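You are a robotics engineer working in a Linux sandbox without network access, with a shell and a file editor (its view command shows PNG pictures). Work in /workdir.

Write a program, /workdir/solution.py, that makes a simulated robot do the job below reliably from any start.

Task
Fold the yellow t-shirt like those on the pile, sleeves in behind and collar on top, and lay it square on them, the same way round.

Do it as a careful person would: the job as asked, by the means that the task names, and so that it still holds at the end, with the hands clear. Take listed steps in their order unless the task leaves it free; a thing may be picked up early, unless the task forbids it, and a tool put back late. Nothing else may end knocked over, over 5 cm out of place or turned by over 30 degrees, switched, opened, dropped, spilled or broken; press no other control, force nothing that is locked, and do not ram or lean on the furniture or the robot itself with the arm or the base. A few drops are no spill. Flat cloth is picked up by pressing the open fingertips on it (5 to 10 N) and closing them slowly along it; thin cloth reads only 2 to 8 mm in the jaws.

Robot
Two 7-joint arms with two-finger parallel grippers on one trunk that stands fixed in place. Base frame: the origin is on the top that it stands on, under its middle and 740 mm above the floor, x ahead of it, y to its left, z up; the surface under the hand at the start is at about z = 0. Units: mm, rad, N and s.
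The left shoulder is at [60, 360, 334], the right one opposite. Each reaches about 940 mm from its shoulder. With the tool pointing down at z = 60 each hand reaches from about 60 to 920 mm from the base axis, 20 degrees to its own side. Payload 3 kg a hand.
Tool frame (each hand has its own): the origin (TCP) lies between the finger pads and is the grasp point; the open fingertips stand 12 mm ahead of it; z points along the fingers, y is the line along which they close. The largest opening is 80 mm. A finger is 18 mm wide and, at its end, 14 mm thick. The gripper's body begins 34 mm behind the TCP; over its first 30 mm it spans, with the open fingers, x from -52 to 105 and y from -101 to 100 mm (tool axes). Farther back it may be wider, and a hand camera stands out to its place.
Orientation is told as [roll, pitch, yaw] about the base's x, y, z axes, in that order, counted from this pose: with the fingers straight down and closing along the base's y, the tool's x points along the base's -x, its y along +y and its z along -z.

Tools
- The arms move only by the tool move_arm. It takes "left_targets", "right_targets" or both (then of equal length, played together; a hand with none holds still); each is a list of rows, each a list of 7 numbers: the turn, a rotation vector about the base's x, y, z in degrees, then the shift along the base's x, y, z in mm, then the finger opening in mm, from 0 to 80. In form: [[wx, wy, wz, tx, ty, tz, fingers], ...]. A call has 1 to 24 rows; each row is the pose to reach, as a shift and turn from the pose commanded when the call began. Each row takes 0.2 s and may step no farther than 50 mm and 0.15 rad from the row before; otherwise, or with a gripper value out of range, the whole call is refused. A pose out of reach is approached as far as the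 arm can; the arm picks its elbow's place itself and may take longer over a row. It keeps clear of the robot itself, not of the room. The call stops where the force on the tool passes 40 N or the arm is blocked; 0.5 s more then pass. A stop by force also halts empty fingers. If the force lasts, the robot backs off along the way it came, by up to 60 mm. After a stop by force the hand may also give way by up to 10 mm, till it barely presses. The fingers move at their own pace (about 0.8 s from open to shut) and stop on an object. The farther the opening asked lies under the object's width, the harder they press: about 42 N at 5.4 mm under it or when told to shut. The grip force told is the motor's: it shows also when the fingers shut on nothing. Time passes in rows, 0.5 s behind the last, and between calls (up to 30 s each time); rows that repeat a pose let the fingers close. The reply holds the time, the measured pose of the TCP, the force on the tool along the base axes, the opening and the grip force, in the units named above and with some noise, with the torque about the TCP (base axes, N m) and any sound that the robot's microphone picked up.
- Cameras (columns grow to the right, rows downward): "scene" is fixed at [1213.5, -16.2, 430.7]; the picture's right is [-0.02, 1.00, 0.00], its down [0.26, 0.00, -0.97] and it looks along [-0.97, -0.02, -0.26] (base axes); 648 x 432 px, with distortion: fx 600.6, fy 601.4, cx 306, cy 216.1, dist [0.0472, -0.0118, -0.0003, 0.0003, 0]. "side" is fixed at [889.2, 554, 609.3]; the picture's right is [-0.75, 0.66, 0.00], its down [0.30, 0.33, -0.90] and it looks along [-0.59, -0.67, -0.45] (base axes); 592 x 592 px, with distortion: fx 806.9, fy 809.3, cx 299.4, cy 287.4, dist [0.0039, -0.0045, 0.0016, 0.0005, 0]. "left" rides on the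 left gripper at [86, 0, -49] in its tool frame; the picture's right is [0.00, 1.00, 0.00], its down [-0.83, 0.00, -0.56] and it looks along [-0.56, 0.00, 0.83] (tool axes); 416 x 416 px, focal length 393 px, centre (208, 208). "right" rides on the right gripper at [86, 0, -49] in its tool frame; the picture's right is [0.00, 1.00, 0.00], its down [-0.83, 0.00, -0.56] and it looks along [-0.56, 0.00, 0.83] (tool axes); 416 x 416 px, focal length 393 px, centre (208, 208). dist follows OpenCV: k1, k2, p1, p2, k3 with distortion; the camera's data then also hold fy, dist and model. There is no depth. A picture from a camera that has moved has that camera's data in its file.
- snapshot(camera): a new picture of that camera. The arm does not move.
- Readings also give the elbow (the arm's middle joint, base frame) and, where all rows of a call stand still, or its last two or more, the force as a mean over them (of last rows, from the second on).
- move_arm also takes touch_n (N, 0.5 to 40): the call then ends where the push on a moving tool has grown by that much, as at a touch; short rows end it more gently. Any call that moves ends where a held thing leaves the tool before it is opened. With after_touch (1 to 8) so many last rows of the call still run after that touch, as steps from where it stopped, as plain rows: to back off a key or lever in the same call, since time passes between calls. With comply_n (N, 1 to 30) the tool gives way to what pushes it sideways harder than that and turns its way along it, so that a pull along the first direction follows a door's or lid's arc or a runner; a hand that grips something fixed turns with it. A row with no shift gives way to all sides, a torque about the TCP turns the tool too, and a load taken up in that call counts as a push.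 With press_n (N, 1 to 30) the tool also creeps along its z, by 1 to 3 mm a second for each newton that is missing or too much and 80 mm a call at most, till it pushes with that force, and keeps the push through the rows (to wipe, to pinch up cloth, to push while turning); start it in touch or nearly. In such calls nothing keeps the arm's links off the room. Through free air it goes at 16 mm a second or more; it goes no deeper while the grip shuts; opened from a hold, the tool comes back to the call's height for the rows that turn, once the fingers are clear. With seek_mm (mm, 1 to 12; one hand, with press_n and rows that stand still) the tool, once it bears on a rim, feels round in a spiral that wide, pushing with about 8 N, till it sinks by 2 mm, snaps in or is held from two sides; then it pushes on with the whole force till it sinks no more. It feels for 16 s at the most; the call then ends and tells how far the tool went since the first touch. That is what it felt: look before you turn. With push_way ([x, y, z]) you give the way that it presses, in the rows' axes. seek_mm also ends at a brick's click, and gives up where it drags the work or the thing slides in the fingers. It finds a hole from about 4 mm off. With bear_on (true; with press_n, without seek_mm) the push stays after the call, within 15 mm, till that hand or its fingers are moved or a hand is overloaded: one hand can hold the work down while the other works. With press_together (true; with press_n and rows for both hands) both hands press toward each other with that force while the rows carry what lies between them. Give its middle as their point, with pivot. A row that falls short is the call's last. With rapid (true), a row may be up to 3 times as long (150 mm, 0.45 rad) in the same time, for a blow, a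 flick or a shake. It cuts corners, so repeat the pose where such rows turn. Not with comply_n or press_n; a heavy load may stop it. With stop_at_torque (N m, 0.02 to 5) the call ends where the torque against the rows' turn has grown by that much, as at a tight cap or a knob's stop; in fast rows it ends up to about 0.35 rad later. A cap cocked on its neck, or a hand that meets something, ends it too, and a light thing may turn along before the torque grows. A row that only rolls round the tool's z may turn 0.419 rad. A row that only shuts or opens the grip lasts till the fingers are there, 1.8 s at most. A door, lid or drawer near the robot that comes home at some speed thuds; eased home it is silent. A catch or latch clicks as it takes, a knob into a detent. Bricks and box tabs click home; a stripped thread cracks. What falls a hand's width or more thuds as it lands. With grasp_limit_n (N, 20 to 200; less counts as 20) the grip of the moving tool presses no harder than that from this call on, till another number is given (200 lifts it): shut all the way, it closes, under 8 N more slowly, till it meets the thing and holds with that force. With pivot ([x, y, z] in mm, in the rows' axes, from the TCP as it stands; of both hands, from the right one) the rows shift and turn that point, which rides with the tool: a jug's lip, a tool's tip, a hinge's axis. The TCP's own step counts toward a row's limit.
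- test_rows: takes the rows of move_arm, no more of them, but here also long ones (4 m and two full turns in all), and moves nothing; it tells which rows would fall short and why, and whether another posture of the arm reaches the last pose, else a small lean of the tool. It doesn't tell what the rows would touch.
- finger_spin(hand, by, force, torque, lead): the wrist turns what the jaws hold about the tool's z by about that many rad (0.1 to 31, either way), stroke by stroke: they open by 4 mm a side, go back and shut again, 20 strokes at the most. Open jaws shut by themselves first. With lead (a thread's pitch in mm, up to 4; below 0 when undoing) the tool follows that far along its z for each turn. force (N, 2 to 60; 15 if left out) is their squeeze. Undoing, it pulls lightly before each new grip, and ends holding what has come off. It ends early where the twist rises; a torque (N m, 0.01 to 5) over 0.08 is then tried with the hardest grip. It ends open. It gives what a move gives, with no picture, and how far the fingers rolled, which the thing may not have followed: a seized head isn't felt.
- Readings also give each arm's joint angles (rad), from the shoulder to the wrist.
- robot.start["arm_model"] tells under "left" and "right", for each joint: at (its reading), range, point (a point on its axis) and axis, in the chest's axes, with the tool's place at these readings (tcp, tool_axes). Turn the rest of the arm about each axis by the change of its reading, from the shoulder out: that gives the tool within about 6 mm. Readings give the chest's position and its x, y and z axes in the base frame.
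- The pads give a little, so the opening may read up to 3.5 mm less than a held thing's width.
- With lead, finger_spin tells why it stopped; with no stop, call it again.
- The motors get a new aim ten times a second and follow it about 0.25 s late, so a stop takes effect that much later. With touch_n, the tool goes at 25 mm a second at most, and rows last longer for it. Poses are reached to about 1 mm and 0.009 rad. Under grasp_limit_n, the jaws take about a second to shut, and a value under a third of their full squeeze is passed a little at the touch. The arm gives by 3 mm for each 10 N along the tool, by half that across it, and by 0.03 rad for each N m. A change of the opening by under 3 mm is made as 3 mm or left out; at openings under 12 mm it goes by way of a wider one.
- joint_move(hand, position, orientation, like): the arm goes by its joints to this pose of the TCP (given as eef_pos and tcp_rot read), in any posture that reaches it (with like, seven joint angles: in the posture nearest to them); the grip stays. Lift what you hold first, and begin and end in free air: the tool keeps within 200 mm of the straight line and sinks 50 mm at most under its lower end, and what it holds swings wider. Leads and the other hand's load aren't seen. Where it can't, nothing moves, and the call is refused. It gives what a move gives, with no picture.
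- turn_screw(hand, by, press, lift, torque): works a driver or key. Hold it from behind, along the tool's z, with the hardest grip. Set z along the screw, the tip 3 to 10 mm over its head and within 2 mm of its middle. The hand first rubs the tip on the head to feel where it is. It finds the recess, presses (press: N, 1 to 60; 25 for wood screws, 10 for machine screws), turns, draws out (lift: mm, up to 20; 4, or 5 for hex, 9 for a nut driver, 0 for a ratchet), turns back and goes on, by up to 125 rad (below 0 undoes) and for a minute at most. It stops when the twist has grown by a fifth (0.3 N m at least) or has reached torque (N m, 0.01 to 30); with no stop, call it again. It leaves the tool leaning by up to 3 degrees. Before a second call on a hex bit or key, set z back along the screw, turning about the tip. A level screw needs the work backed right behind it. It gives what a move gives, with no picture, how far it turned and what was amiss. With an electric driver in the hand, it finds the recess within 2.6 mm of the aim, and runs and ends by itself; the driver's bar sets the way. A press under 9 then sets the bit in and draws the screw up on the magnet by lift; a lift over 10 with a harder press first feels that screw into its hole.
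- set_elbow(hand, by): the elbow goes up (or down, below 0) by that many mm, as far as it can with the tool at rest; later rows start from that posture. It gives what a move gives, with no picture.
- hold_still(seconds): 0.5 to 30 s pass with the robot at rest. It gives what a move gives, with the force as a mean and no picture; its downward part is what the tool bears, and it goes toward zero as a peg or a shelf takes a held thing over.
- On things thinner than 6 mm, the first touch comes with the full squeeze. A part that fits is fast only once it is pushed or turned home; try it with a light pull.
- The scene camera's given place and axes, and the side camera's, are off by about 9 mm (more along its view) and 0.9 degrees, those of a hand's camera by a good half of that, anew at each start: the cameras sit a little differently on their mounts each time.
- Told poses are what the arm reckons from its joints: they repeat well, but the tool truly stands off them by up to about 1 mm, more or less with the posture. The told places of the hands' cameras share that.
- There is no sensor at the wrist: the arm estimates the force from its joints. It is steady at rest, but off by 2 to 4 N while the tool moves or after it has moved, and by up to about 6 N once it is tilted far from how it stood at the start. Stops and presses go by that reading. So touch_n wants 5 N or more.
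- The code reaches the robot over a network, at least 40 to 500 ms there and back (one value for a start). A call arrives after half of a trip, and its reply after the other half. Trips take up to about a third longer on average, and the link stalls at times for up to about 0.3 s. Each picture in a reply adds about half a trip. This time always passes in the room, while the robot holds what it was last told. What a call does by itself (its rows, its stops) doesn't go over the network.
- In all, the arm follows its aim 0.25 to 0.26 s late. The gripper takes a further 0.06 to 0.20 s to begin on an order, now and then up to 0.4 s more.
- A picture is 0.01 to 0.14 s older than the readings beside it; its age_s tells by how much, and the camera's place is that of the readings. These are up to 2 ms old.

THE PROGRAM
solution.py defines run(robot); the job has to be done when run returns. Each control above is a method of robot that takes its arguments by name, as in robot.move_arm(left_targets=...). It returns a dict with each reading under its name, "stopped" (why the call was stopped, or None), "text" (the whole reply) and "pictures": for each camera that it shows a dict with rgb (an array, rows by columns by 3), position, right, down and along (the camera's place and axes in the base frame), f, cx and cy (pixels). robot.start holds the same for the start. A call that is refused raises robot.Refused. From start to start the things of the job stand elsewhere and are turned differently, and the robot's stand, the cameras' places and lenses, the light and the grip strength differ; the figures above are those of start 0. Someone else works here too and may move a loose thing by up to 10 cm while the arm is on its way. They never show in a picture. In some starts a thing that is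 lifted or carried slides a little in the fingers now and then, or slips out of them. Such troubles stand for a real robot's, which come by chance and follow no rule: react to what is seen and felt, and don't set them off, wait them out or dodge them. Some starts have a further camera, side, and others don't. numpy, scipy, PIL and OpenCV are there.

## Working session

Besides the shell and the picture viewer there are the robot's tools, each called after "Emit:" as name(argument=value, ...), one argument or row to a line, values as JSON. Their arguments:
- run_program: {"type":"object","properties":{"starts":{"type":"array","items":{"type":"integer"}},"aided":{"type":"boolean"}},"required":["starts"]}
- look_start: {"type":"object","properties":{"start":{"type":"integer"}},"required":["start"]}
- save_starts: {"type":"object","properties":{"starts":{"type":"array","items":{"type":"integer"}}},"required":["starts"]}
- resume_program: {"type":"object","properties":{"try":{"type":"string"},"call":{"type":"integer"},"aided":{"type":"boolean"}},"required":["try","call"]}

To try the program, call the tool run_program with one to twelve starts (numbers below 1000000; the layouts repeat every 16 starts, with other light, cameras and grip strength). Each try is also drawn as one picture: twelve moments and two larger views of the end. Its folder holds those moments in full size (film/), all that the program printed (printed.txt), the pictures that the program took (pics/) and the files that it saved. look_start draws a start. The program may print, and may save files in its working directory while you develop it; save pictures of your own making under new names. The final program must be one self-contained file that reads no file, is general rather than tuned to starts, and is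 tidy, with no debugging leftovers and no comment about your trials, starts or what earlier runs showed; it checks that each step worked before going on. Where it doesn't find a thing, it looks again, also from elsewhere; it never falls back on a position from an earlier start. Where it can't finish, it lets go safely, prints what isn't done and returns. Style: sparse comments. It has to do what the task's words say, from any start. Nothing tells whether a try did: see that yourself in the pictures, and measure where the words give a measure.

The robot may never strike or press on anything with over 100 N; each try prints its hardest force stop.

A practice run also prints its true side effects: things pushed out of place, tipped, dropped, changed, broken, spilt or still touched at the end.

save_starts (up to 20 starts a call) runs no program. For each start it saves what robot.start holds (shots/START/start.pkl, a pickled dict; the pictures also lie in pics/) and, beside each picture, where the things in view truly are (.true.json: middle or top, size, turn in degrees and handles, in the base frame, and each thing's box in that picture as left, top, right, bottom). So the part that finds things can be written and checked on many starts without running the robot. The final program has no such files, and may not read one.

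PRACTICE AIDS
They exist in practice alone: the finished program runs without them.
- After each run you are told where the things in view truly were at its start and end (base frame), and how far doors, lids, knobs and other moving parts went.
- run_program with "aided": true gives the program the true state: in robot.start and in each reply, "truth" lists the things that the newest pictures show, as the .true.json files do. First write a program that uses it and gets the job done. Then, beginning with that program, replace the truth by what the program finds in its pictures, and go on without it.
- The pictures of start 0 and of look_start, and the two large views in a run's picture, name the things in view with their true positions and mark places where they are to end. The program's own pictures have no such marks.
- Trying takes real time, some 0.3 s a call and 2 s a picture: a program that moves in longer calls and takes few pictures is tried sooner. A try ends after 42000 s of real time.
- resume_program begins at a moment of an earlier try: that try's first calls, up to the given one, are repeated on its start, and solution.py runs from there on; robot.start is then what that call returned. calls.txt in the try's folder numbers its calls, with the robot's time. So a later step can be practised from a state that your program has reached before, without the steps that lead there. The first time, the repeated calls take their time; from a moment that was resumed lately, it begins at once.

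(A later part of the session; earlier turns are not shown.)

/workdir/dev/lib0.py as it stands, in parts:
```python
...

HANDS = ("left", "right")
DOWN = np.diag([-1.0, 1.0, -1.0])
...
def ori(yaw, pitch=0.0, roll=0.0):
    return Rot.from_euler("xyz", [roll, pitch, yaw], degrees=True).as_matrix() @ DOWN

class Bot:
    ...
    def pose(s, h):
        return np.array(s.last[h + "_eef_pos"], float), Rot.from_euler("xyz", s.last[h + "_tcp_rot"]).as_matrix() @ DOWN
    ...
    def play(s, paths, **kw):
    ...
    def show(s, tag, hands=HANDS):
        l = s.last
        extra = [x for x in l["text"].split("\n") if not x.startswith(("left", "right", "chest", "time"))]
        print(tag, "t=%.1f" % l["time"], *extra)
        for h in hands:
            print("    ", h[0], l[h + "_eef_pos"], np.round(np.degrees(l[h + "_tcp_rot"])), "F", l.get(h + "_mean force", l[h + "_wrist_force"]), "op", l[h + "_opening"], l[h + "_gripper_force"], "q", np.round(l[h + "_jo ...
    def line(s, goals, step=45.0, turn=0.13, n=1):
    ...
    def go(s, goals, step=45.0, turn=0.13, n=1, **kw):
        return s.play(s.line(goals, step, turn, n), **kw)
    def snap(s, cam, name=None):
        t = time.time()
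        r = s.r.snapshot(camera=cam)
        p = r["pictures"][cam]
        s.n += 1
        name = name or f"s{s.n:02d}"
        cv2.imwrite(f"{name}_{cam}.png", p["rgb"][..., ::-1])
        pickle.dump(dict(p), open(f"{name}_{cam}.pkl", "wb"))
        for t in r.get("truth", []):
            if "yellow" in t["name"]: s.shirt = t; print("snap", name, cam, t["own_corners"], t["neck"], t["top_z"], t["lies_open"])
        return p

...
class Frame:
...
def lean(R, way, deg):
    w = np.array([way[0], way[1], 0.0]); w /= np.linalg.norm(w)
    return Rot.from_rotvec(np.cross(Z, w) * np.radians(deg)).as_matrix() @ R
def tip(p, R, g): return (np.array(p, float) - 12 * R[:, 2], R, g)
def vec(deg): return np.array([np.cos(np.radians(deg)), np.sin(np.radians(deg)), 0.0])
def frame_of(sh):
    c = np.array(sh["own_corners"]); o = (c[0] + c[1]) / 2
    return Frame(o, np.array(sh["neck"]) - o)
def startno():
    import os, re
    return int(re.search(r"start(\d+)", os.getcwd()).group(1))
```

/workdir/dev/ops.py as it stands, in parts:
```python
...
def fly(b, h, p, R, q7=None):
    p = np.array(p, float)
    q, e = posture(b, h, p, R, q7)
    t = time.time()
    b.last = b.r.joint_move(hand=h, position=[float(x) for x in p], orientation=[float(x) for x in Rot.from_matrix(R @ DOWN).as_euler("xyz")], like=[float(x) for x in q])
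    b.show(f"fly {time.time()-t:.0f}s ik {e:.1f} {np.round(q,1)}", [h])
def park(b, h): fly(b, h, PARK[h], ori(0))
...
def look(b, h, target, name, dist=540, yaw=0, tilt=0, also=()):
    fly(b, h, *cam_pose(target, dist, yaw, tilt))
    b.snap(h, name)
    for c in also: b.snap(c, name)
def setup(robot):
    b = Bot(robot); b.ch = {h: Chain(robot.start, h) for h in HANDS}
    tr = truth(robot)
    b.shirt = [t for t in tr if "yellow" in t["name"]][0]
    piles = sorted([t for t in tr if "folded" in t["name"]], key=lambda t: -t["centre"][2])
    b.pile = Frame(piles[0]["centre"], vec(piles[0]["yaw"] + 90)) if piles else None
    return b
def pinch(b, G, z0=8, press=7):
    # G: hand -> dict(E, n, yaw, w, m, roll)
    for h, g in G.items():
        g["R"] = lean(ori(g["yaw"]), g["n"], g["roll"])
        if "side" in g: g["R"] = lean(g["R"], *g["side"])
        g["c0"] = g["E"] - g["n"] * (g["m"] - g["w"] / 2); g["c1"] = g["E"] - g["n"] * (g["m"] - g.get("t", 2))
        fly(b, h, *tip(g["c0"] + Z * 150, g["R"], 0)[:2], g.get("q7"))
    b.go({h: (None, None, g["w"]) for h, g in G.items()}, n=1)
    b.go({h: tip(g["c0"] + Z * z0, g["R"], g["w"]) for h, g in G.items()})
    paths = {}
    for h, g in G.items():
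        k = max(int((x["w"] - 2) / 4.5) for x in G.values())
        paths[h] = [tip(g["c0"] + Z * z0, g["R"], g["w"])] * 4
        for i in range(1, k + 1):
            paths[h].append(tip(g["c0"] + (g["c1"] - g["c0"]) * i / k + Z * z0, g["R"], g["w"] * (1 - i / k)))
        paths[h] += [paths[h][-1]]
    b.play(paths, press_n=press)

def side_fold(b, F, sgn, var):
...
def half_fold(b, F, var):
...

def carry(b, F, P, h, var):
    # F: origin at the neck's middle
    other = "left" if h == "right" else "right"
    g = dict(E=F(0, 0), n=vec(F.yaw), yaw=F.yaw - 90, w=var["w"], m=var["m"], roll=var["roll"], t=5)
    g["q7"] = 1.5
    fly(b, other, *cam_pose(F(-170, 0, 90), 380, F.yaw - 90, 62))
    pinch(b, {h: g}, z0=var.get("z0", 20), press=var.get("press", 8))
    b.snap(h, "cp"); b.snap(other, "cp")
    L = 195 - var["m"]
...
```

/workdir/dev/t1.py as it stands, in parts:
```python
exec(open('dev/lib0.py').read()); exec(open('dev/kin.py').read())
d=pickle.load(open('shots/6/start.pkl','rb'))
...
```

View /workdir/view/a.png

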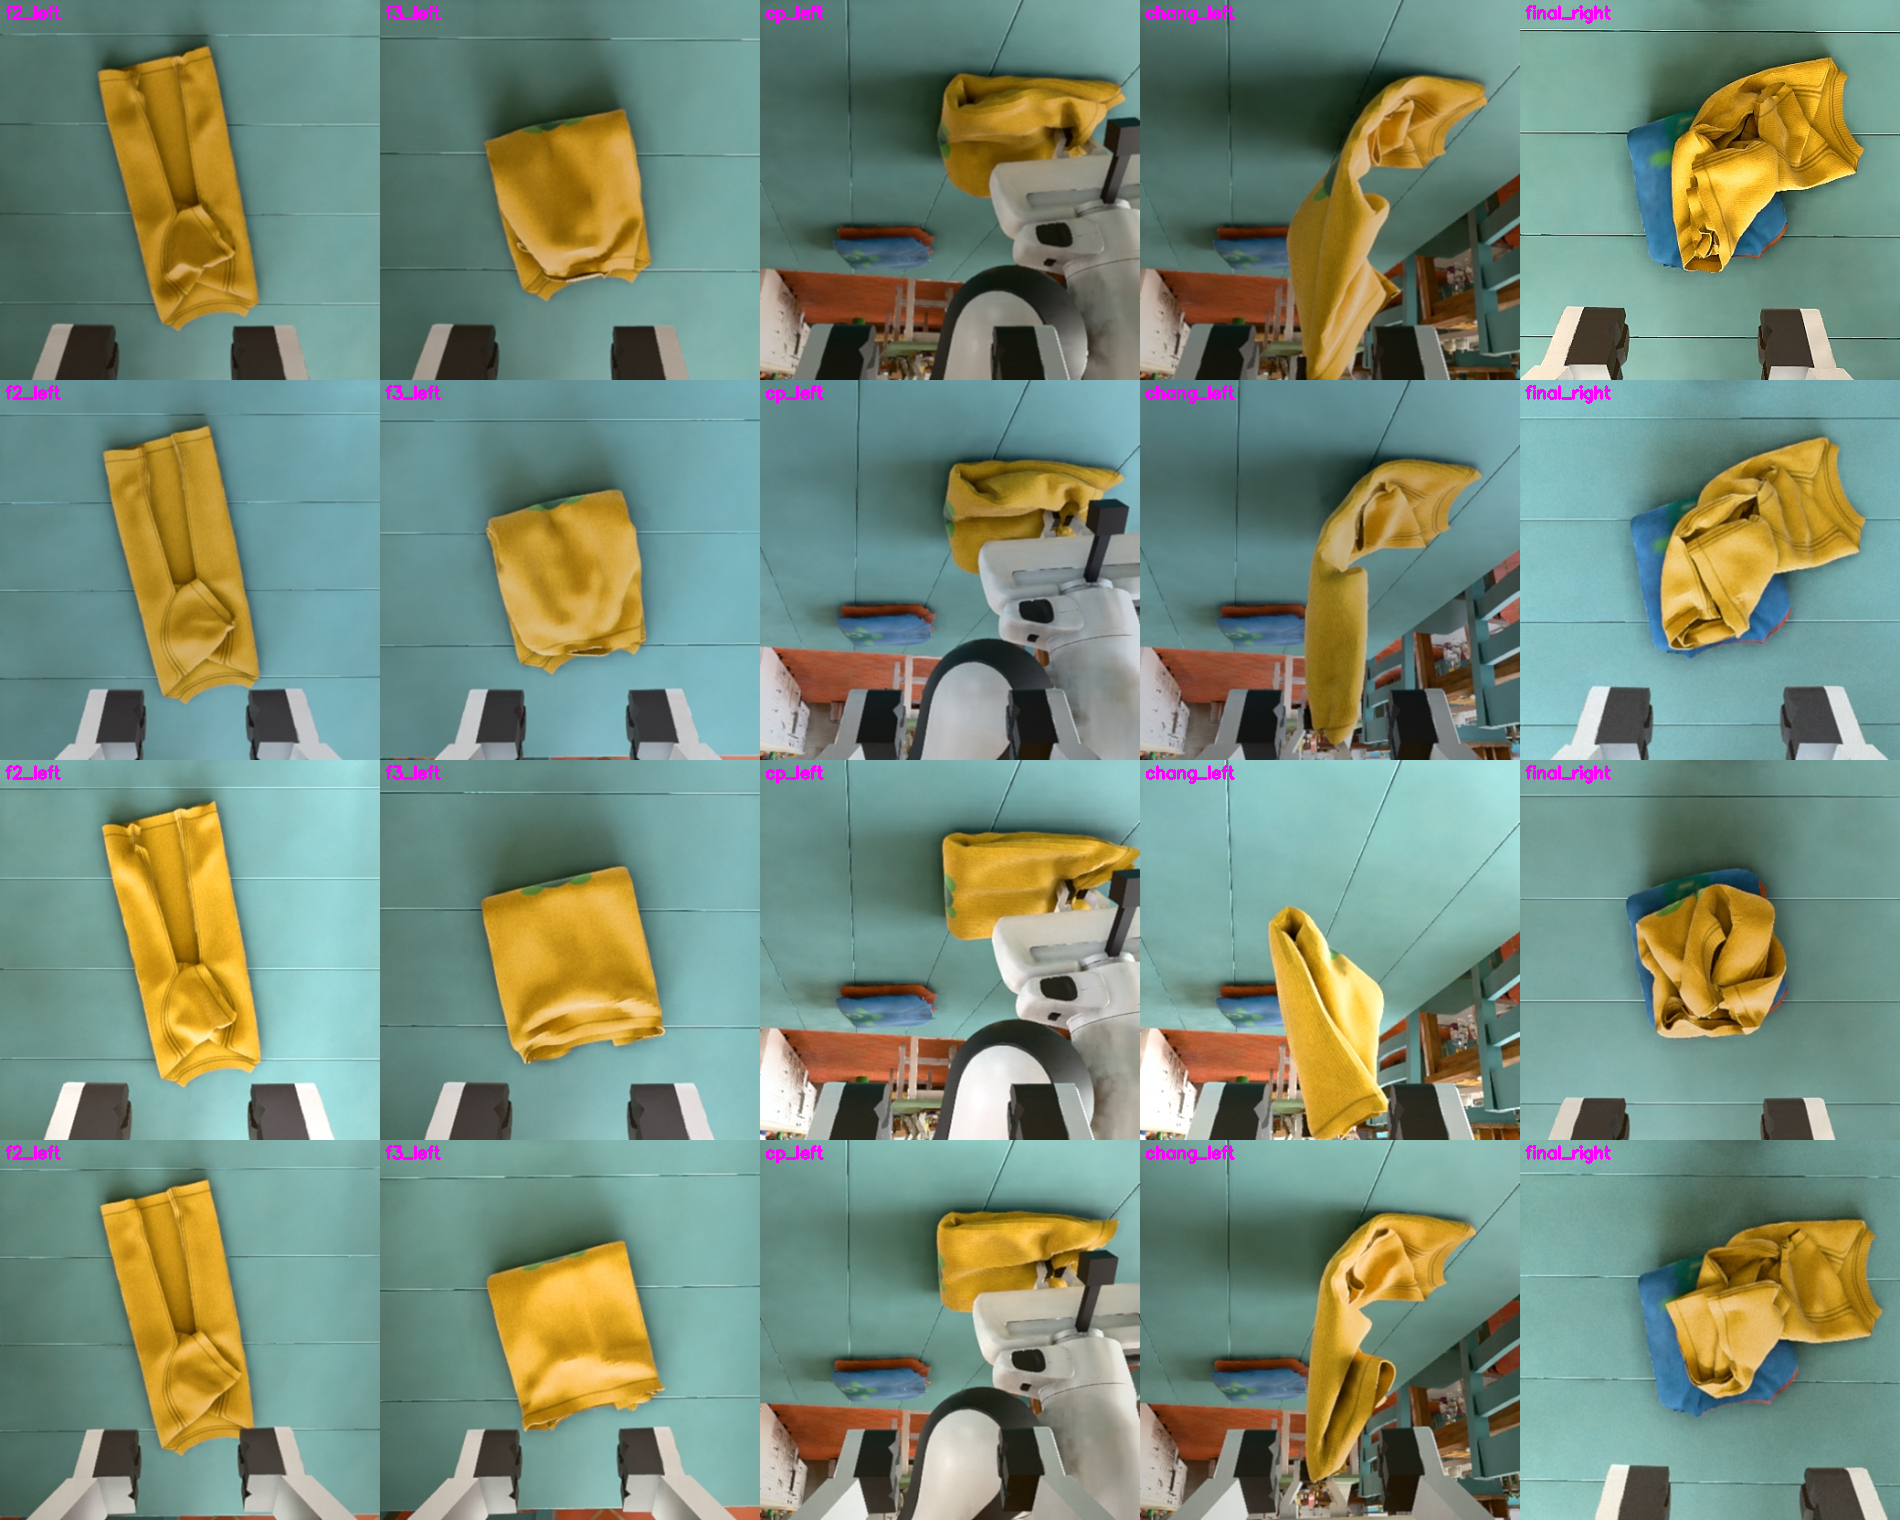

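View /workdir/view/b.png

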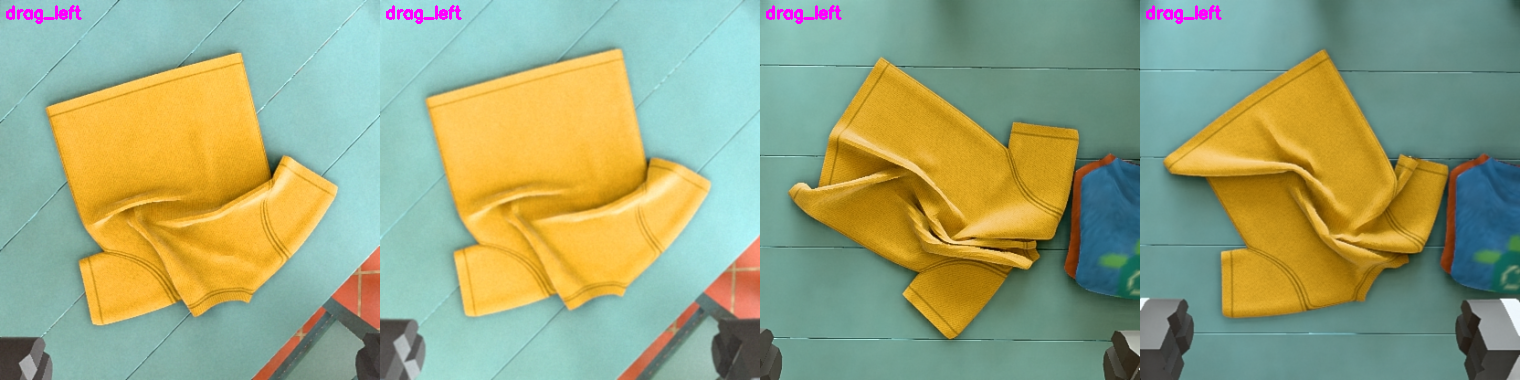

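```bash
cd /workdir; python3 - <<'E'
s=open('dev/lib0.py').read()
s=s.replace('HANDS = ("left", "right")','''_log = None
def log(*a):
    global _log
    if _log is None: _log = open("log.txt", "a")
    print(*a, file=_log, flush=True)
HANDS = ("left", "right")''')
s=s.replace('print(tag,','log(tag,').replace('print("    ", h[0]','log("    ", h[0]').replace('print("snap"','log("snap"')
open('dev/lib0.py','w').write(s)
s=open('dev/ops.py').read()
s=s.replace('''            paths[h].append(tip(g["c0"] + (g["c1"] - g["c0"]) * i / k + Z * z0, g["R"], g["w"] * (1 - i / k)))''',
'''            R = lean(g["R"], g["n"], g.get("more", 0) * (i / k) ** 2)
            paths[h].append(tip(g["c0"] + (g["c1"] - g["c0"]) * i / k + Z * z0, R, g["w"] * (1 - i / k)))''')
s=s[:s.index('def carry(')]
s+='''
def turn_strip(b, F, goal, goal_yaw, ends, press=5, z0=16):
    # ends: hand -> (u, yaw offset); goal: where u=200 ends
    turn = (goal_yaw - F.yaw + 180) % 360 - 180
    for h, (u, a) in ends.items():
        fly(b, h, *tip(F(u, 0, 150), ori(F.yaw + a), 0)[:2])
    b.go({h: tip(F(u, 0, z0), ori(F.yaw + a), 80) for h, (u, a) in ends.items()})
    N = int(abs(turn) / 6) + 1
    paths = {h: [tip(F(u, 0, z0), ori(F.yaw + a), 80)] * 6 for h, (u, a) in ends.items()}
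    c0 = F(200, 0)
    for i in range(1, N + 1):
        t = i / N
        c = c0 + (np.array([*goal, 0]) - c0) * t; d = vec(F.yaw + turn * t)
        for h, (u, a) in ends.items():
            paths[h].append(tip(c + d * (u - 200) + Z * z0, ori(F.yaw + turn * t + a), 80))
    b.play(paths, press_n=press)
    b.go({h: (b.pose(h)[0] + Z * 135, None, 80) for h in ends})
    return Frame(c - d * 200, d)

def smooth(pts, n):
    pts = np.array(pts, float)
    s = np.r_[0, np.cumsum(np.linalg.norm(np.diff(pts[:, :2], axis=0), axis=1))]
    return np.array([np.interp(np.linspace(0, s[-1], n + 1)[1:], s, c) for c in pts.T]).T

def carry2(b, F, P, var):
    v = var["v"]; whole = var["whole"]
    edge = 387 - (v - 64) * 0.4
    sg = {"left": -1, "right": 1}
    G = {h: dict(E=F(edge, s * v), n=vec(F.yaw), yaw=F.yaw - 90 * s, w=var["w"], m=var["m"], roll=var["roll"], more=var["more"], t=3, side=(s * F.n, 4), q7=-2.6 if h == "left" else 1.0) for h, s in sg.items()}
    pinch(b, G, z0=var["z0"], press=8)
    for h in G: b.snap(h, "cp")
    ug = edge - var["m"]
    L = ug if whole else ug - 190
    def both(c, yaw, fwd, apart=(4, 4), grip=0, v=v):
        # c: middle between the tips; yaw: way the chest faces
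        d = vec(yaw); n = vec(yaw + 90)
        return {h: tip(c + s * v * n, lean(lean(ori(yaw - 90 * s), d, fwd), s * n, a), grip) for (h, s), a in zip(sg.items(), apart)}
    def run(rows, what):
        if b.play({h: [r[h] for r in rows] for h in sg}): raise RuntimeError(what + " stopped")
    H = L + 41 + 25
    N = 16 if whole else 10
    rows = []
    for i in range(1, N + 1):
        t = i / N
        x = L * (0.7 * t + 0.3 * (1 - np.cos(t * np.pi / 2))); z = (H - 4) * (0.7 * t + 0.3 * np.sin(t * np.pi / 2))
        rows.append(both(F(ug - x * 0.9, 0, 4 + z), F.yaw, (var["roll"] + var["more"]) * (1 - t)))
    run(rows, "lift")
    b.snap("side", "chang"); b.snap("scene", "chang")
    c0 = F(ug - 0.9 * L, 0, H)
    turn = (P.yaw + 180 - F.yaw) % 360
    c1 = P(90 if whole else -100, 0, H)
    N = 20; rows = []
    for i in range(1, N + 1):
        t = (1 - np.cos(np.pi * i / N)) / 2 * 0.6 + 0.4 * i / N
        rows.append(both(c0 + (c1 - c0) * t, F.yaw + turn * t, -20 * t, (4 + 21 * t, 4)))
    run(rows + [rows[-1]] * 3, "turn")
    b.snap("side", "cover"); b.snap("scene", "cover")
    yaw = P.yaw + 180
    send = 103 - (401 - ug)
    if whole:
        pts = [(90, L + 25), (88, L + 2)] + [(88 - x, L + 2 - (np.hypot(x, 20) - 20)) for x in np.linspace(10, 180, 18)]
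        rows = [both(P(s, 0, 41 + h), yaw, -20 - 15 * (i + 1) / 14, (25, 4)) for i, (s, h) in enumerate(smooth(pts, 14))]
        run(rows, "lay")
        b.snap("side", "clay1")
        s0, h0 = pts[-1]; s0 -= 2; h0 -= 22; pts = [pts[-1]]
    else:
        s0, h0 = -100, L; pts = [(-100, L + 25)]
    for t in np.linspace(0, 1, 20):
        pts.append((s0 + (send - s0) * (0.5 * t + 0.5 * np.sin(t * np.pi / 2)), 24 + (h0 - 24) * (0.5 * (1 - t) + 0.5 * np.cos(t * np.pi / 2))))
    f0 = -35 if whole else -20
    run([both(P(s, 0, 41 + h), yaw, f0 + (-25 - f0) * (i + 1) / 12, (25, 4)) for i, (s, h) in enumerate(smooth(pts, 12))], "lay")
    b.snap("side", "clay2")
    for h in G: b.snap(h, "clay2")
    rel = [(6, 1, 20, 18), (14, 1, 14, 32), (24, 0, 10, 32), (38, -2, 10, 32), (52, -2, 10, 32), (66, -2, 10, 32), (80, 2, 10, 32), (88, 30, 10, 32), (88, 70, 10, 32), (88, 110, 10, 32)]
    run([both(P(send + a, 0, 41 + 24 + z), yaw, -f, (25, 4), w) for a, z, f, w in rel], "release")
    b.go({h: (None, None, 80) for h in HANDS})
    park(b, "left")
    look(b, "right", P(0, 0, 50), "final", 400, 0, 0, ("side",))
    look(b, "right", P(0, 0, 45), "finalb", 300, P.yaw - 90, 50) if False else None
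'''
open('dev/ops.py','w').write(s)
E
cat > dev/e4.py <<'E'

def run(robot):
    b = setup(robot)
    F = frame_of(b.shirt)
    k = startno() // 16
    rel2 = [(6, 0, 0.7, 18), (14, -2, 0.35, 30), (22, -4, 0, 30), (34, -4, 0, 30), (46, -4, 0, 30), (58, -4, 0, 30), (66, 10, 0, 30), (66, 50, 0, 30), (66, 95, 0, 30), (66, 140, 0, 30)]
    S = dict(w=30, m=20, roll=3, h=18, rel=rel2)
    C = [dict(whole=1, v=70, w=50, m=38, roll=3, more=4, z0=14),
         dict(whole=1, v=66, w=42, m=28, roll=3, more=3, z0=14),
         dict(whole=1, v=72, w=60, m=48, roll=3, more=6, z0=14),
         dict(whole=0, v=70, w=58, m=42, roll=7, more=8, z0=22),
         dict(whole=0, v=70, w=70, m=54, roll=6, more=12, z0=22),
         dict(whole=1, v=70, w=36, m=38, roll=2, more=2, z0=14)][k]
    park(b, "left"); park(b, "right")
    side_fold(b, F, 1, S)
    b.snap("side", "f1")
    c = np.array(b.shirt["own_corners"])
    hem, sl = c[0][:2], c[3][:2]
    ang = np.arctan2(*(sl - hem)[::-1]) - np.arctan2(-80, 306)
    d = np.array([np.cos(ang), np.sin(ang)])
    F = Frame(hem + 150 * np.array([-d[1], d[0]]), d)
    side_fold(b, F, -1, S)
    b.snap("side", "f2")
    F = Frame(np.array(b.shirt["neck"][:2]) - 385 * F.d, F.d)
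    F = turn_strip(b, F, (430, 0), 90, {"right": (25, 0), "left": (345, 0)})
    park(b, "right")
    look(b, "left", F(200, 0), "f2", 540)
    park(b, "left")
    c = np.array(b.shirt["own_corners"]); hem = (c[0] + c[1])[:2] / 2; nk = np.array(b.shirt["neck"][:2])
    d = (nk - hem) / np.linalg.norm(nk - hem)
    log("strip", F.o, F.yaw, hem, nk)
    F = Frame(nk - 385 * d, d)
    if not C["whole"]:
        half_fold(b, F, dict(two=1, v=66, apart=3, w=40, m=28, roll=4, end=378, swap=1))
        b.go({h: (None, None, 80) for h in HANDS})
        look(b, "left", F(280, 0), "f3", 420)
        park(b, "left")
        F = Frame(np.array(b.shirt["neck"][:2]) - 385 * d, d)
    carry2(b, F, b.pile, C)
E
cat dev/lib0.py dev/kin.py dev/ops.py dev/e4.py > solution.py
```

```text
(no output)
```

Emit:
run_program(
  starts=[6,22,38,54,70,86],
  aided=true,
)

```text
start 6: the program crashed; ended at 83 s after 33 calls; force stops 0; side effects: none; picture: runs/007_start6/film.png
truly, at the start (base frame, mm): yellow t-shirt middle [431.0, 19.0, 2.0], its own corners (two of the hem, then the upper outer ends) [[265.0, -174.0, 2.0], [197.0, 119.0, 3.0], [477.0, 266.0, 3.0], [581.0, -182.0, 3.0]], the middle of its top edge [606.0, 60.0, 2.0], 100% lying open; folded t-shirt middle [391.0, -389.0, 30.0], turned -77.0 degrees; folded t-shirt middle [395.0, -379.0, 10.0], turned -79.0 degrees
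truly, at the end (base frame, mm): yellow t-shirt middle [427.0, 4.0, 7.0], its own corners (two of the hem, then the upper outer ends) [[445.0, -193.0, 17.0], [394.0, -192.0, 13.0], [484.0, 99.0, 6.0], [375.0, 104.0, 11.0]], the middle of its top edge [429.0, 184.0, 2.0], 52% lying open; folded t-shirt middle [391.0, -389.0, 30.0], turned -77.0 degrees; folded t-shirt middle [395.0, -379.0, 10.0], turned -79.0 degrees
Traceback (most recent call last):
  File "solution.py", line 362, in run
    carry2(b, F, b.pile, C)
    ~~~~~~^^^^^^^^^^^^^^^^^
  File "solution.py", line 274, in carry2
    pinch(b, G, z0=var["z0"], press=8)
    ~~~~~^^^^^^^^^^^^^^^^^^^^^^^^^^^^^
  File "solution.py", line 171, in pinch
    fly(b, h, *tip(g["c0"] + Z * 150, g["R"], 0)[:2], g.get("q7"))
    ~~~^^^^^^^^^^^^^^^^^^^^^^^^^^^^^^^^^^^^^^^^^^^^^^^^^^^^^^^^^^^
  File "solution.py", line 147, in fly
    b.last = b.r.joint_move(hand=h, position=[float(x) for x in p], orientation=[float(x) for x in Rot.from_matrix(R @ DOWN).as_euler("xyz")], like=[float(x) for x in q])
             ~~~~~~~~~~~~~~^^^^^^^^^^^^^^^^^^^^^^^^^^^^^^^^^^^^^^^^^^^^^^^^^^^^^^^^^^^^^^^^^^^^^^^^^^^^^^^^^^^^^^^^^^^^^^^^^^^^^^^^^^^^^^^^^^^^^^^^^^^^^^^^^^^^^^^^^^^^^^^
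Refused: it found no way there; nothing moved

start 22: the program crashed; ended at 76 s after 33 calls; force stops 0; side effects: none; picture: runs/007_start22/film.png
truly, at the start (base frame, mm): yellow t-shirt middle [431.0, 19.0, 2.0], its own corners (two of the hem, then the upper outer ends) [[265.0, -174.0, 2.0], [197.0, 119.0, 3.0], [477.0, 266.0, 3.0], [581.0, -182.0, 3.0]], the middle of its top edge [606.0, 60.0, 2.0], 100% lying open; folded t-shirt middle [391.0, -388.0, 30.0], turned -77.0 degrees; folded t-shirt middle [395.0, -379.0, 10.0], turned -79.0 degrees
truly, at the end (base frame, mm): yellow t-shirt middle [432.0, 6.0, 7.0], its own corners (two of the hem, then the upper outer ends) [[452.0, -189.0, 14.0], [402.0, -194.0, 16.0], [484.0, 107.0, 5.0], [380.0, 105.0, 10.0]], the middle of its top edge [429.0, 187.0, 2.0], 52% lying open; folded t-shirt middle [391.0, -388.0, 30.0], turned -77.0 degrees; folded t-shirt middle [395.0, -379.0, 10.0], turned -79.0 degrees
Traceback (most recent call last):
  File "solution.py", line 362, in run
    carry2(b, F, b.pile, C)
    ~~~~~~^^^^^^^^^^^^^^^^^
  File "solution.py", line 274, in carry2
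    pinch(b, G, z0=var["z0"], press=8)
    ~~~~~^^^^^^^^^^^^^^^^^^^^^^^^^^^^^
  File "solution.py", line 171, in pinch
    fly(b, h, *tip(g["c0"] + Z * 150, g["R"], 0)[:2], g.get("q7"))
    ~~~^^^^^^^^^^^^^^^^^^^^^^^^^^^^^^^^^^^^^^^^^^^^^^^^^^^^^^^^^^^
  File "solution.py", line 147, in fly
    b.last = b.r.joint_move(hand=h, position=[float(x) for x in p], orientation=[float(x) for x in Rot.from_matrix(R @ DOWN).as_euler("xyz")], like=[float(x) for x in q])
             ~~~~~~~~~~~~~~^^^^^^^^^^^^^^^^^^^^^^^^^^^^^^^^^^^^^^^^^^^^^^^^^^^^^^^^^^^^^^^^^^^^^^^^^^^^^^^^^^^^^^^^^^^^^^^^^^^^^^^^^^^^^^^^^^^^^^^^^^^^^^^^^^^^^^^^^^^^^^^
Refused: it found no way there; nothing moved

start 38: the program crashed; ended at 80 s after 33 calls; force stops 0; side effects: none; picture: runs/007_start38/film.png
truly, at the start (base frame, mm): yellow t-shirt middle [431.0, 19.0, 2.0], its own corners (two of the hem, then the upper outer ends) [[265.0, -174.0, 2.0], [197.0, 119.0, 3.0], [477.0, 266.0, 3.0], [581.0, -182.0, 3.0]], the middle of its top edge [606.0, 60.0, 2.0], 100% lying open; folded t-shirt middle [391.0, -389.0, 30.0], turned -77.0 degrees; folded t-shirt middle [395.0, -379.0, 10.0], turned -79.0 degrees
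truly, at the end (base frame, mm): yellow t-shirt middle [433.0, 6.0, 7.0], its own corners (two of the hem, then the upper outer ends) [[453.0, -187.0, 15.0], [398.0, -197.0, 18.0], [489.0, 105.0, 8.0], [382.0, 107.0, 11.0]], the middle of its top edge [431.0, 185.0, 2.0], 53% lying open; folded t-shirt middle [391.0, -389.0, 30.0], turned -77.0 degrees; folded t-shirt middle [395.0, -379.0, 10.0], turned -79.0 degrees
Traceback (most recent call last):
  File "solution.py", line 362, in run
    carry2(b, F, b.pile, C)
    ~~~~~~^^^^^^^^^^^^^^^^^
  File "solution.py", line 274, in carry2
    pinch(b, G, z0=var["z0"], press=8)
    ~~~~~^^^^^^^^^^^^^^^^^^^^^^^^^^^^^
  File "solution.py", line 171, in pinch
    fly(b, h, *tip(g["c0"] + Z * 150, g["R"], 0)[:2], g.get("q7"))
    ~~~^^^^^^^^^^^^^^^^^^^^^^^^^^^^^^^^^^^^^^^^^^^^^^^^^^^^^^^^^^^
  File "solution.py", line 147, in fly
    b.last = b.r.joint_move(hand=h, position=[float(x) for x in p], orientation=[float(x) for x in Rot.from_matrix(R @ DOWN).as_euler("xyz")], like=[float(x) for x in q])
             ~~~~~~~~~~~~~~^^^^^^^^^^^^^^^^^^^^^^^^^^^^^^^^^^^^^^^^^^^^^^^^^^^^^^^^^^^^^^^^^^^^^^^^^^^^^^^^^^^^^^^^^^^^^^^^^^^^^^^^^^^^^^^^^^^^^^^^^^^^^^^^^^^^^^^^^^^^^^^
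Refused: it found no way there; nothing moved

start 54: the program crashed; ended at 78 s after 33 calls; force stops 0; side effects: none; picture: runs/007_start54/film.png
truly, at the start (base frame, mm): yellow t-shirt middle [431.0, 19.0, 2.0], its own corners (two of the hem, then the upper outer ends) [[265.0, -174.0, 2.0], [197.0, 119.0, 3.0], [477.0, 266.0, 3.0], [581.0, -182.0, 3.0]], the middle of its top edge [606.0, 60.0, 2.0], 100% lying open; folded t-shirt middle [391.0, -388.0, 30.0], turned -77.0 degrees; folded t-shirt middle [395.0, -379.0, 10.0], turned -79.0 degrees
truly, at the end (base frame, mm): yellow t-shirt middle [430.0, 5.0, 7.0], its own corners (two of the hem, then the upper outer ends) [[450.0, -192.0, 15.0], [392.0, -184.0, 14.0], [495.0, 97.0, 7.0], [380.0, 109.0, 12.0]], the middle of its top edge [431.0, 186.0, 2.0], 50% lying open; folded t-shirt middle [391.0, -388.0, 30.0], turned -77.0 degrees; folded t-shirt middle [395.0, -379.0, 10.0], turned -79.0 degrees
Traceback (most recent call last):
  File "solution.py", line 357, in run
    half_fold(b, F, dict(two=1, v=66, apart=3, w=40, m=28, roll=4, end=378, swap=1))
    ~~~~~~~~~^^^^^^^^^^^^^^^^^^^^^^^^^^^^^^^^^^^^^^^^^^^^^^^^^^^^^^^^^^^^^^^^^^^^^^^
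  File "solution.py", line 222, in half_fold
    pinch(b, G, z0=14 if var["two"] else 9)
    ~~~~~^^^^^^^^^^^^^^^^^^^^^^^^^^^^^^^^^^
  File "solution.py", line 171, in pinch
    fly(b, h, *tip(g["c0"] + Z * 150, g["R"], 0)[:2], g.get("q7"))
    ~~~^^^^^^^^^^^^^^^^^^^^^^^^^^^^^^^^^^^^^^^^^^^^^^^^^^^^^^^^^^^
  File "solution.py", line 147, in fly
    b.last = b.r.joint_move(hand=h, position=[float(x) for x in p], orientation=[float(x) for x in Rot.from_matrix(R @ DOWN).as_euler("xyz")], like=[float(x) for x in q])
             ~~~~~~~~~~~~~~^^^^^^^^^^^^^^^^^^^^^^^^^^^^^^^^^^^^^^^^^^^^^^^^^^^^^^^^^^^^^^^^^^^^^^^^^^^^^^^^^^^^^^^^^^^^^^^^^^^^^^^^^^^^^^^^^^^^^^^^^^^^^^^^^^^^^^^^^^^^^^^
Refused: it found no way there; nothing moved

start 70: the program crashed; ended at 81 s after 33 calls; force stops 0; side effects: none; picture: runs/007_start70/film.png
truly, at the start (base frame, mm): yellow t-shirt middle [431.0, 19.0, 2.0], its own corners (two of the hem, then the upper outer ends) [[265.0, -174.0, 2.0], [197.0, 119.0, 3.0], [477.0, 266.0, 3.0], [581.0, -182.0, 3.0]], the middle of its top edge [606.0, 60.0, 2.0], 100% lying open; folded t-shirt middle [391.0, -389.0, 30.0], turned -77.0 degrees; folded t-shirt middle [395.0, -379.0, 10.0], turned -79.0 degrees
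truly, at the end (base frame, mm): yellow t-shirt middle [426.0, 7.0, 7.0], its own corners (two of the hem, then the upper outer ends) [[375.0, -195.0, 18.0], [297.0, -141.0, 18.0], [526.0, 53.0, 8.0], [437.0, 119.0, 10.0]], the middle of its top edge [528.0, 154.0, 2.0], 54% lying open; folded t-shirt middle [391.0, -389.0, 30.0], turned -77.0 degrees; folded t-shirt middle [395.0, -379.0, 10.0], turned -79.0 degrees
Traceback (most recent call last):
  File "solution.py", line 357, in run
    half_fold(b, F, dict(two=1, v=66, apart=3, w=40, m=28, roll=4, end=378, swap=1))
    ~~~~~~~~~^^^^^^^^^^^^^^^^^^^^^^^^^^^^^^^^^^^^^^^^^^^^^^^^^^^^^^^^^^^^^^^^^^^^^^^
  File "solution.py", line 222, in half_fold
    pinch(b, G, z0=14 if var["two"] else 9)
    ~~~~~^^^^^^^^^^^^^^^^^^^^^^^^^^^^^^^^^^
  File "solution.py", line 171, in pinch
    fly(b, h, *tip(g["c0"] + Z * 150, g["R"], 0)[:2], g.get("q7"))
    ~~~^^^^^^^^^^^^^^^^^^^^^^^^^^^^^^^^^^^^^^^^^^^^^^^^^^^^^^^^^^^
  File "solution.py", line 147, in fly
    b.last = b.r.joint_move(hand=h, position=[float(x) for x in p], orientation=[float(x) for x in Rot.from_matrix(R @ DOWN).as_euler("xyz")], like=[float(x) for x in q])
             ~~~~~~~~~~~~~~^^^^^^^^^^^^^^^^^^^^^^^^^^^^^^^^^^^^^^^^^^^^^^^^^^^^^^^^^^^^^^^^^^^^^^^^^^^^^^^^^^^^^^^^^^^^^^^^^^^^^^^^^^^^^^^^^^^^^^^^^^^^^^^^^^^^^^^^^^^^^^^
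Refused: it found no way there; nothing moved

start 86: the program crashed; ended at 74 s after 33 calls; force stops 0; side effects: none; picture: runs/007_start86/film.png
truly, at the start (base frame, mm): yellow t-shirt middle [431.0, 19.0, 2.0], its own corners (two of the hem, then the upper outer ends) [[265.0, -174.0, 2.0], [197.0, 119.0, 3.0], [477.0, 266.0, 3.0], [581.0, -182.0, 3.0]], the middle of its top edge [606.0, 60.0, 2.0], 100% lying open; folded t-shirt middle [391.0, -389.0, 30.0], turned -77.0 degrees; folded t-shirt middle [395.0, -379.0, 10.0], turned -79.0 degrees
truly, at the end (base frame, mm): yellow t-shirt middle [434.0, 6.0, 7.0], its own corners (two of the hem, then the upper outer ends) [[451.0, -187.0, 13.0], [401.0, -194.0, 18.0], [495.0, 100.0, 9.0], [379.0, 98.0, 19.0]], the middle of its top edge [435.0, 186.0, 2.0], 52% lying open; folded t-shirt middle [391.0, -389.0, 30.0], turned -77.0 degrees; folded t-shirt middle [395.0, -379.0, 10.0], turned -79.0 degrees
Traceback (most recent call last):
  File "solution.py", line 362, in run
    carry2(b, F, b.pile, C)
    ~~~~~~^^^^^^^^^^^^^^^^^
  File "solution.py", line 274, in carry2
    pinch(b, G, z0=var["z0"], press=8)
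    ~~~~~^^^^^^^^^^^^^^^^^^^^^^^^^^^^^
  File "solution.py", line 171, in pinch
    fly(b, h, *tip(g["c0"] + Z * 150, g["R"], 0)[:2], g.get("q7"))
    ~~~^^^^^^^^^^^^^^^^^^^^^^^^^^^^^^^^^^^^^^^^^^^^^^^^^^^^^^^^^^^
  File "solution.py", line 147, in fly
    b.last = b.r.joint_move(hand=h, position=[float(x) for x in p], orientation=[float(x) for x in Rot.from_matrix(R @ DOWN).as_euler("xyz")], like=[float(x) for x in q])
             ~~~~~~~~~~~~~~^^^^^^^^^^^^^^^^^^^^^^^^^^^^^^^^^^^^^^^^^^^^^^^^^^^^^^^^^^^^^^^^^^^^^^^^^^^^^^^^^^^^^^^^^^^^^^^^^^^^^^^^^^^^^^^^^^^^^^^^^^^^^^^^^^^^^^^^^^^^^^^
Refused: it found no way there; nothing moved
```

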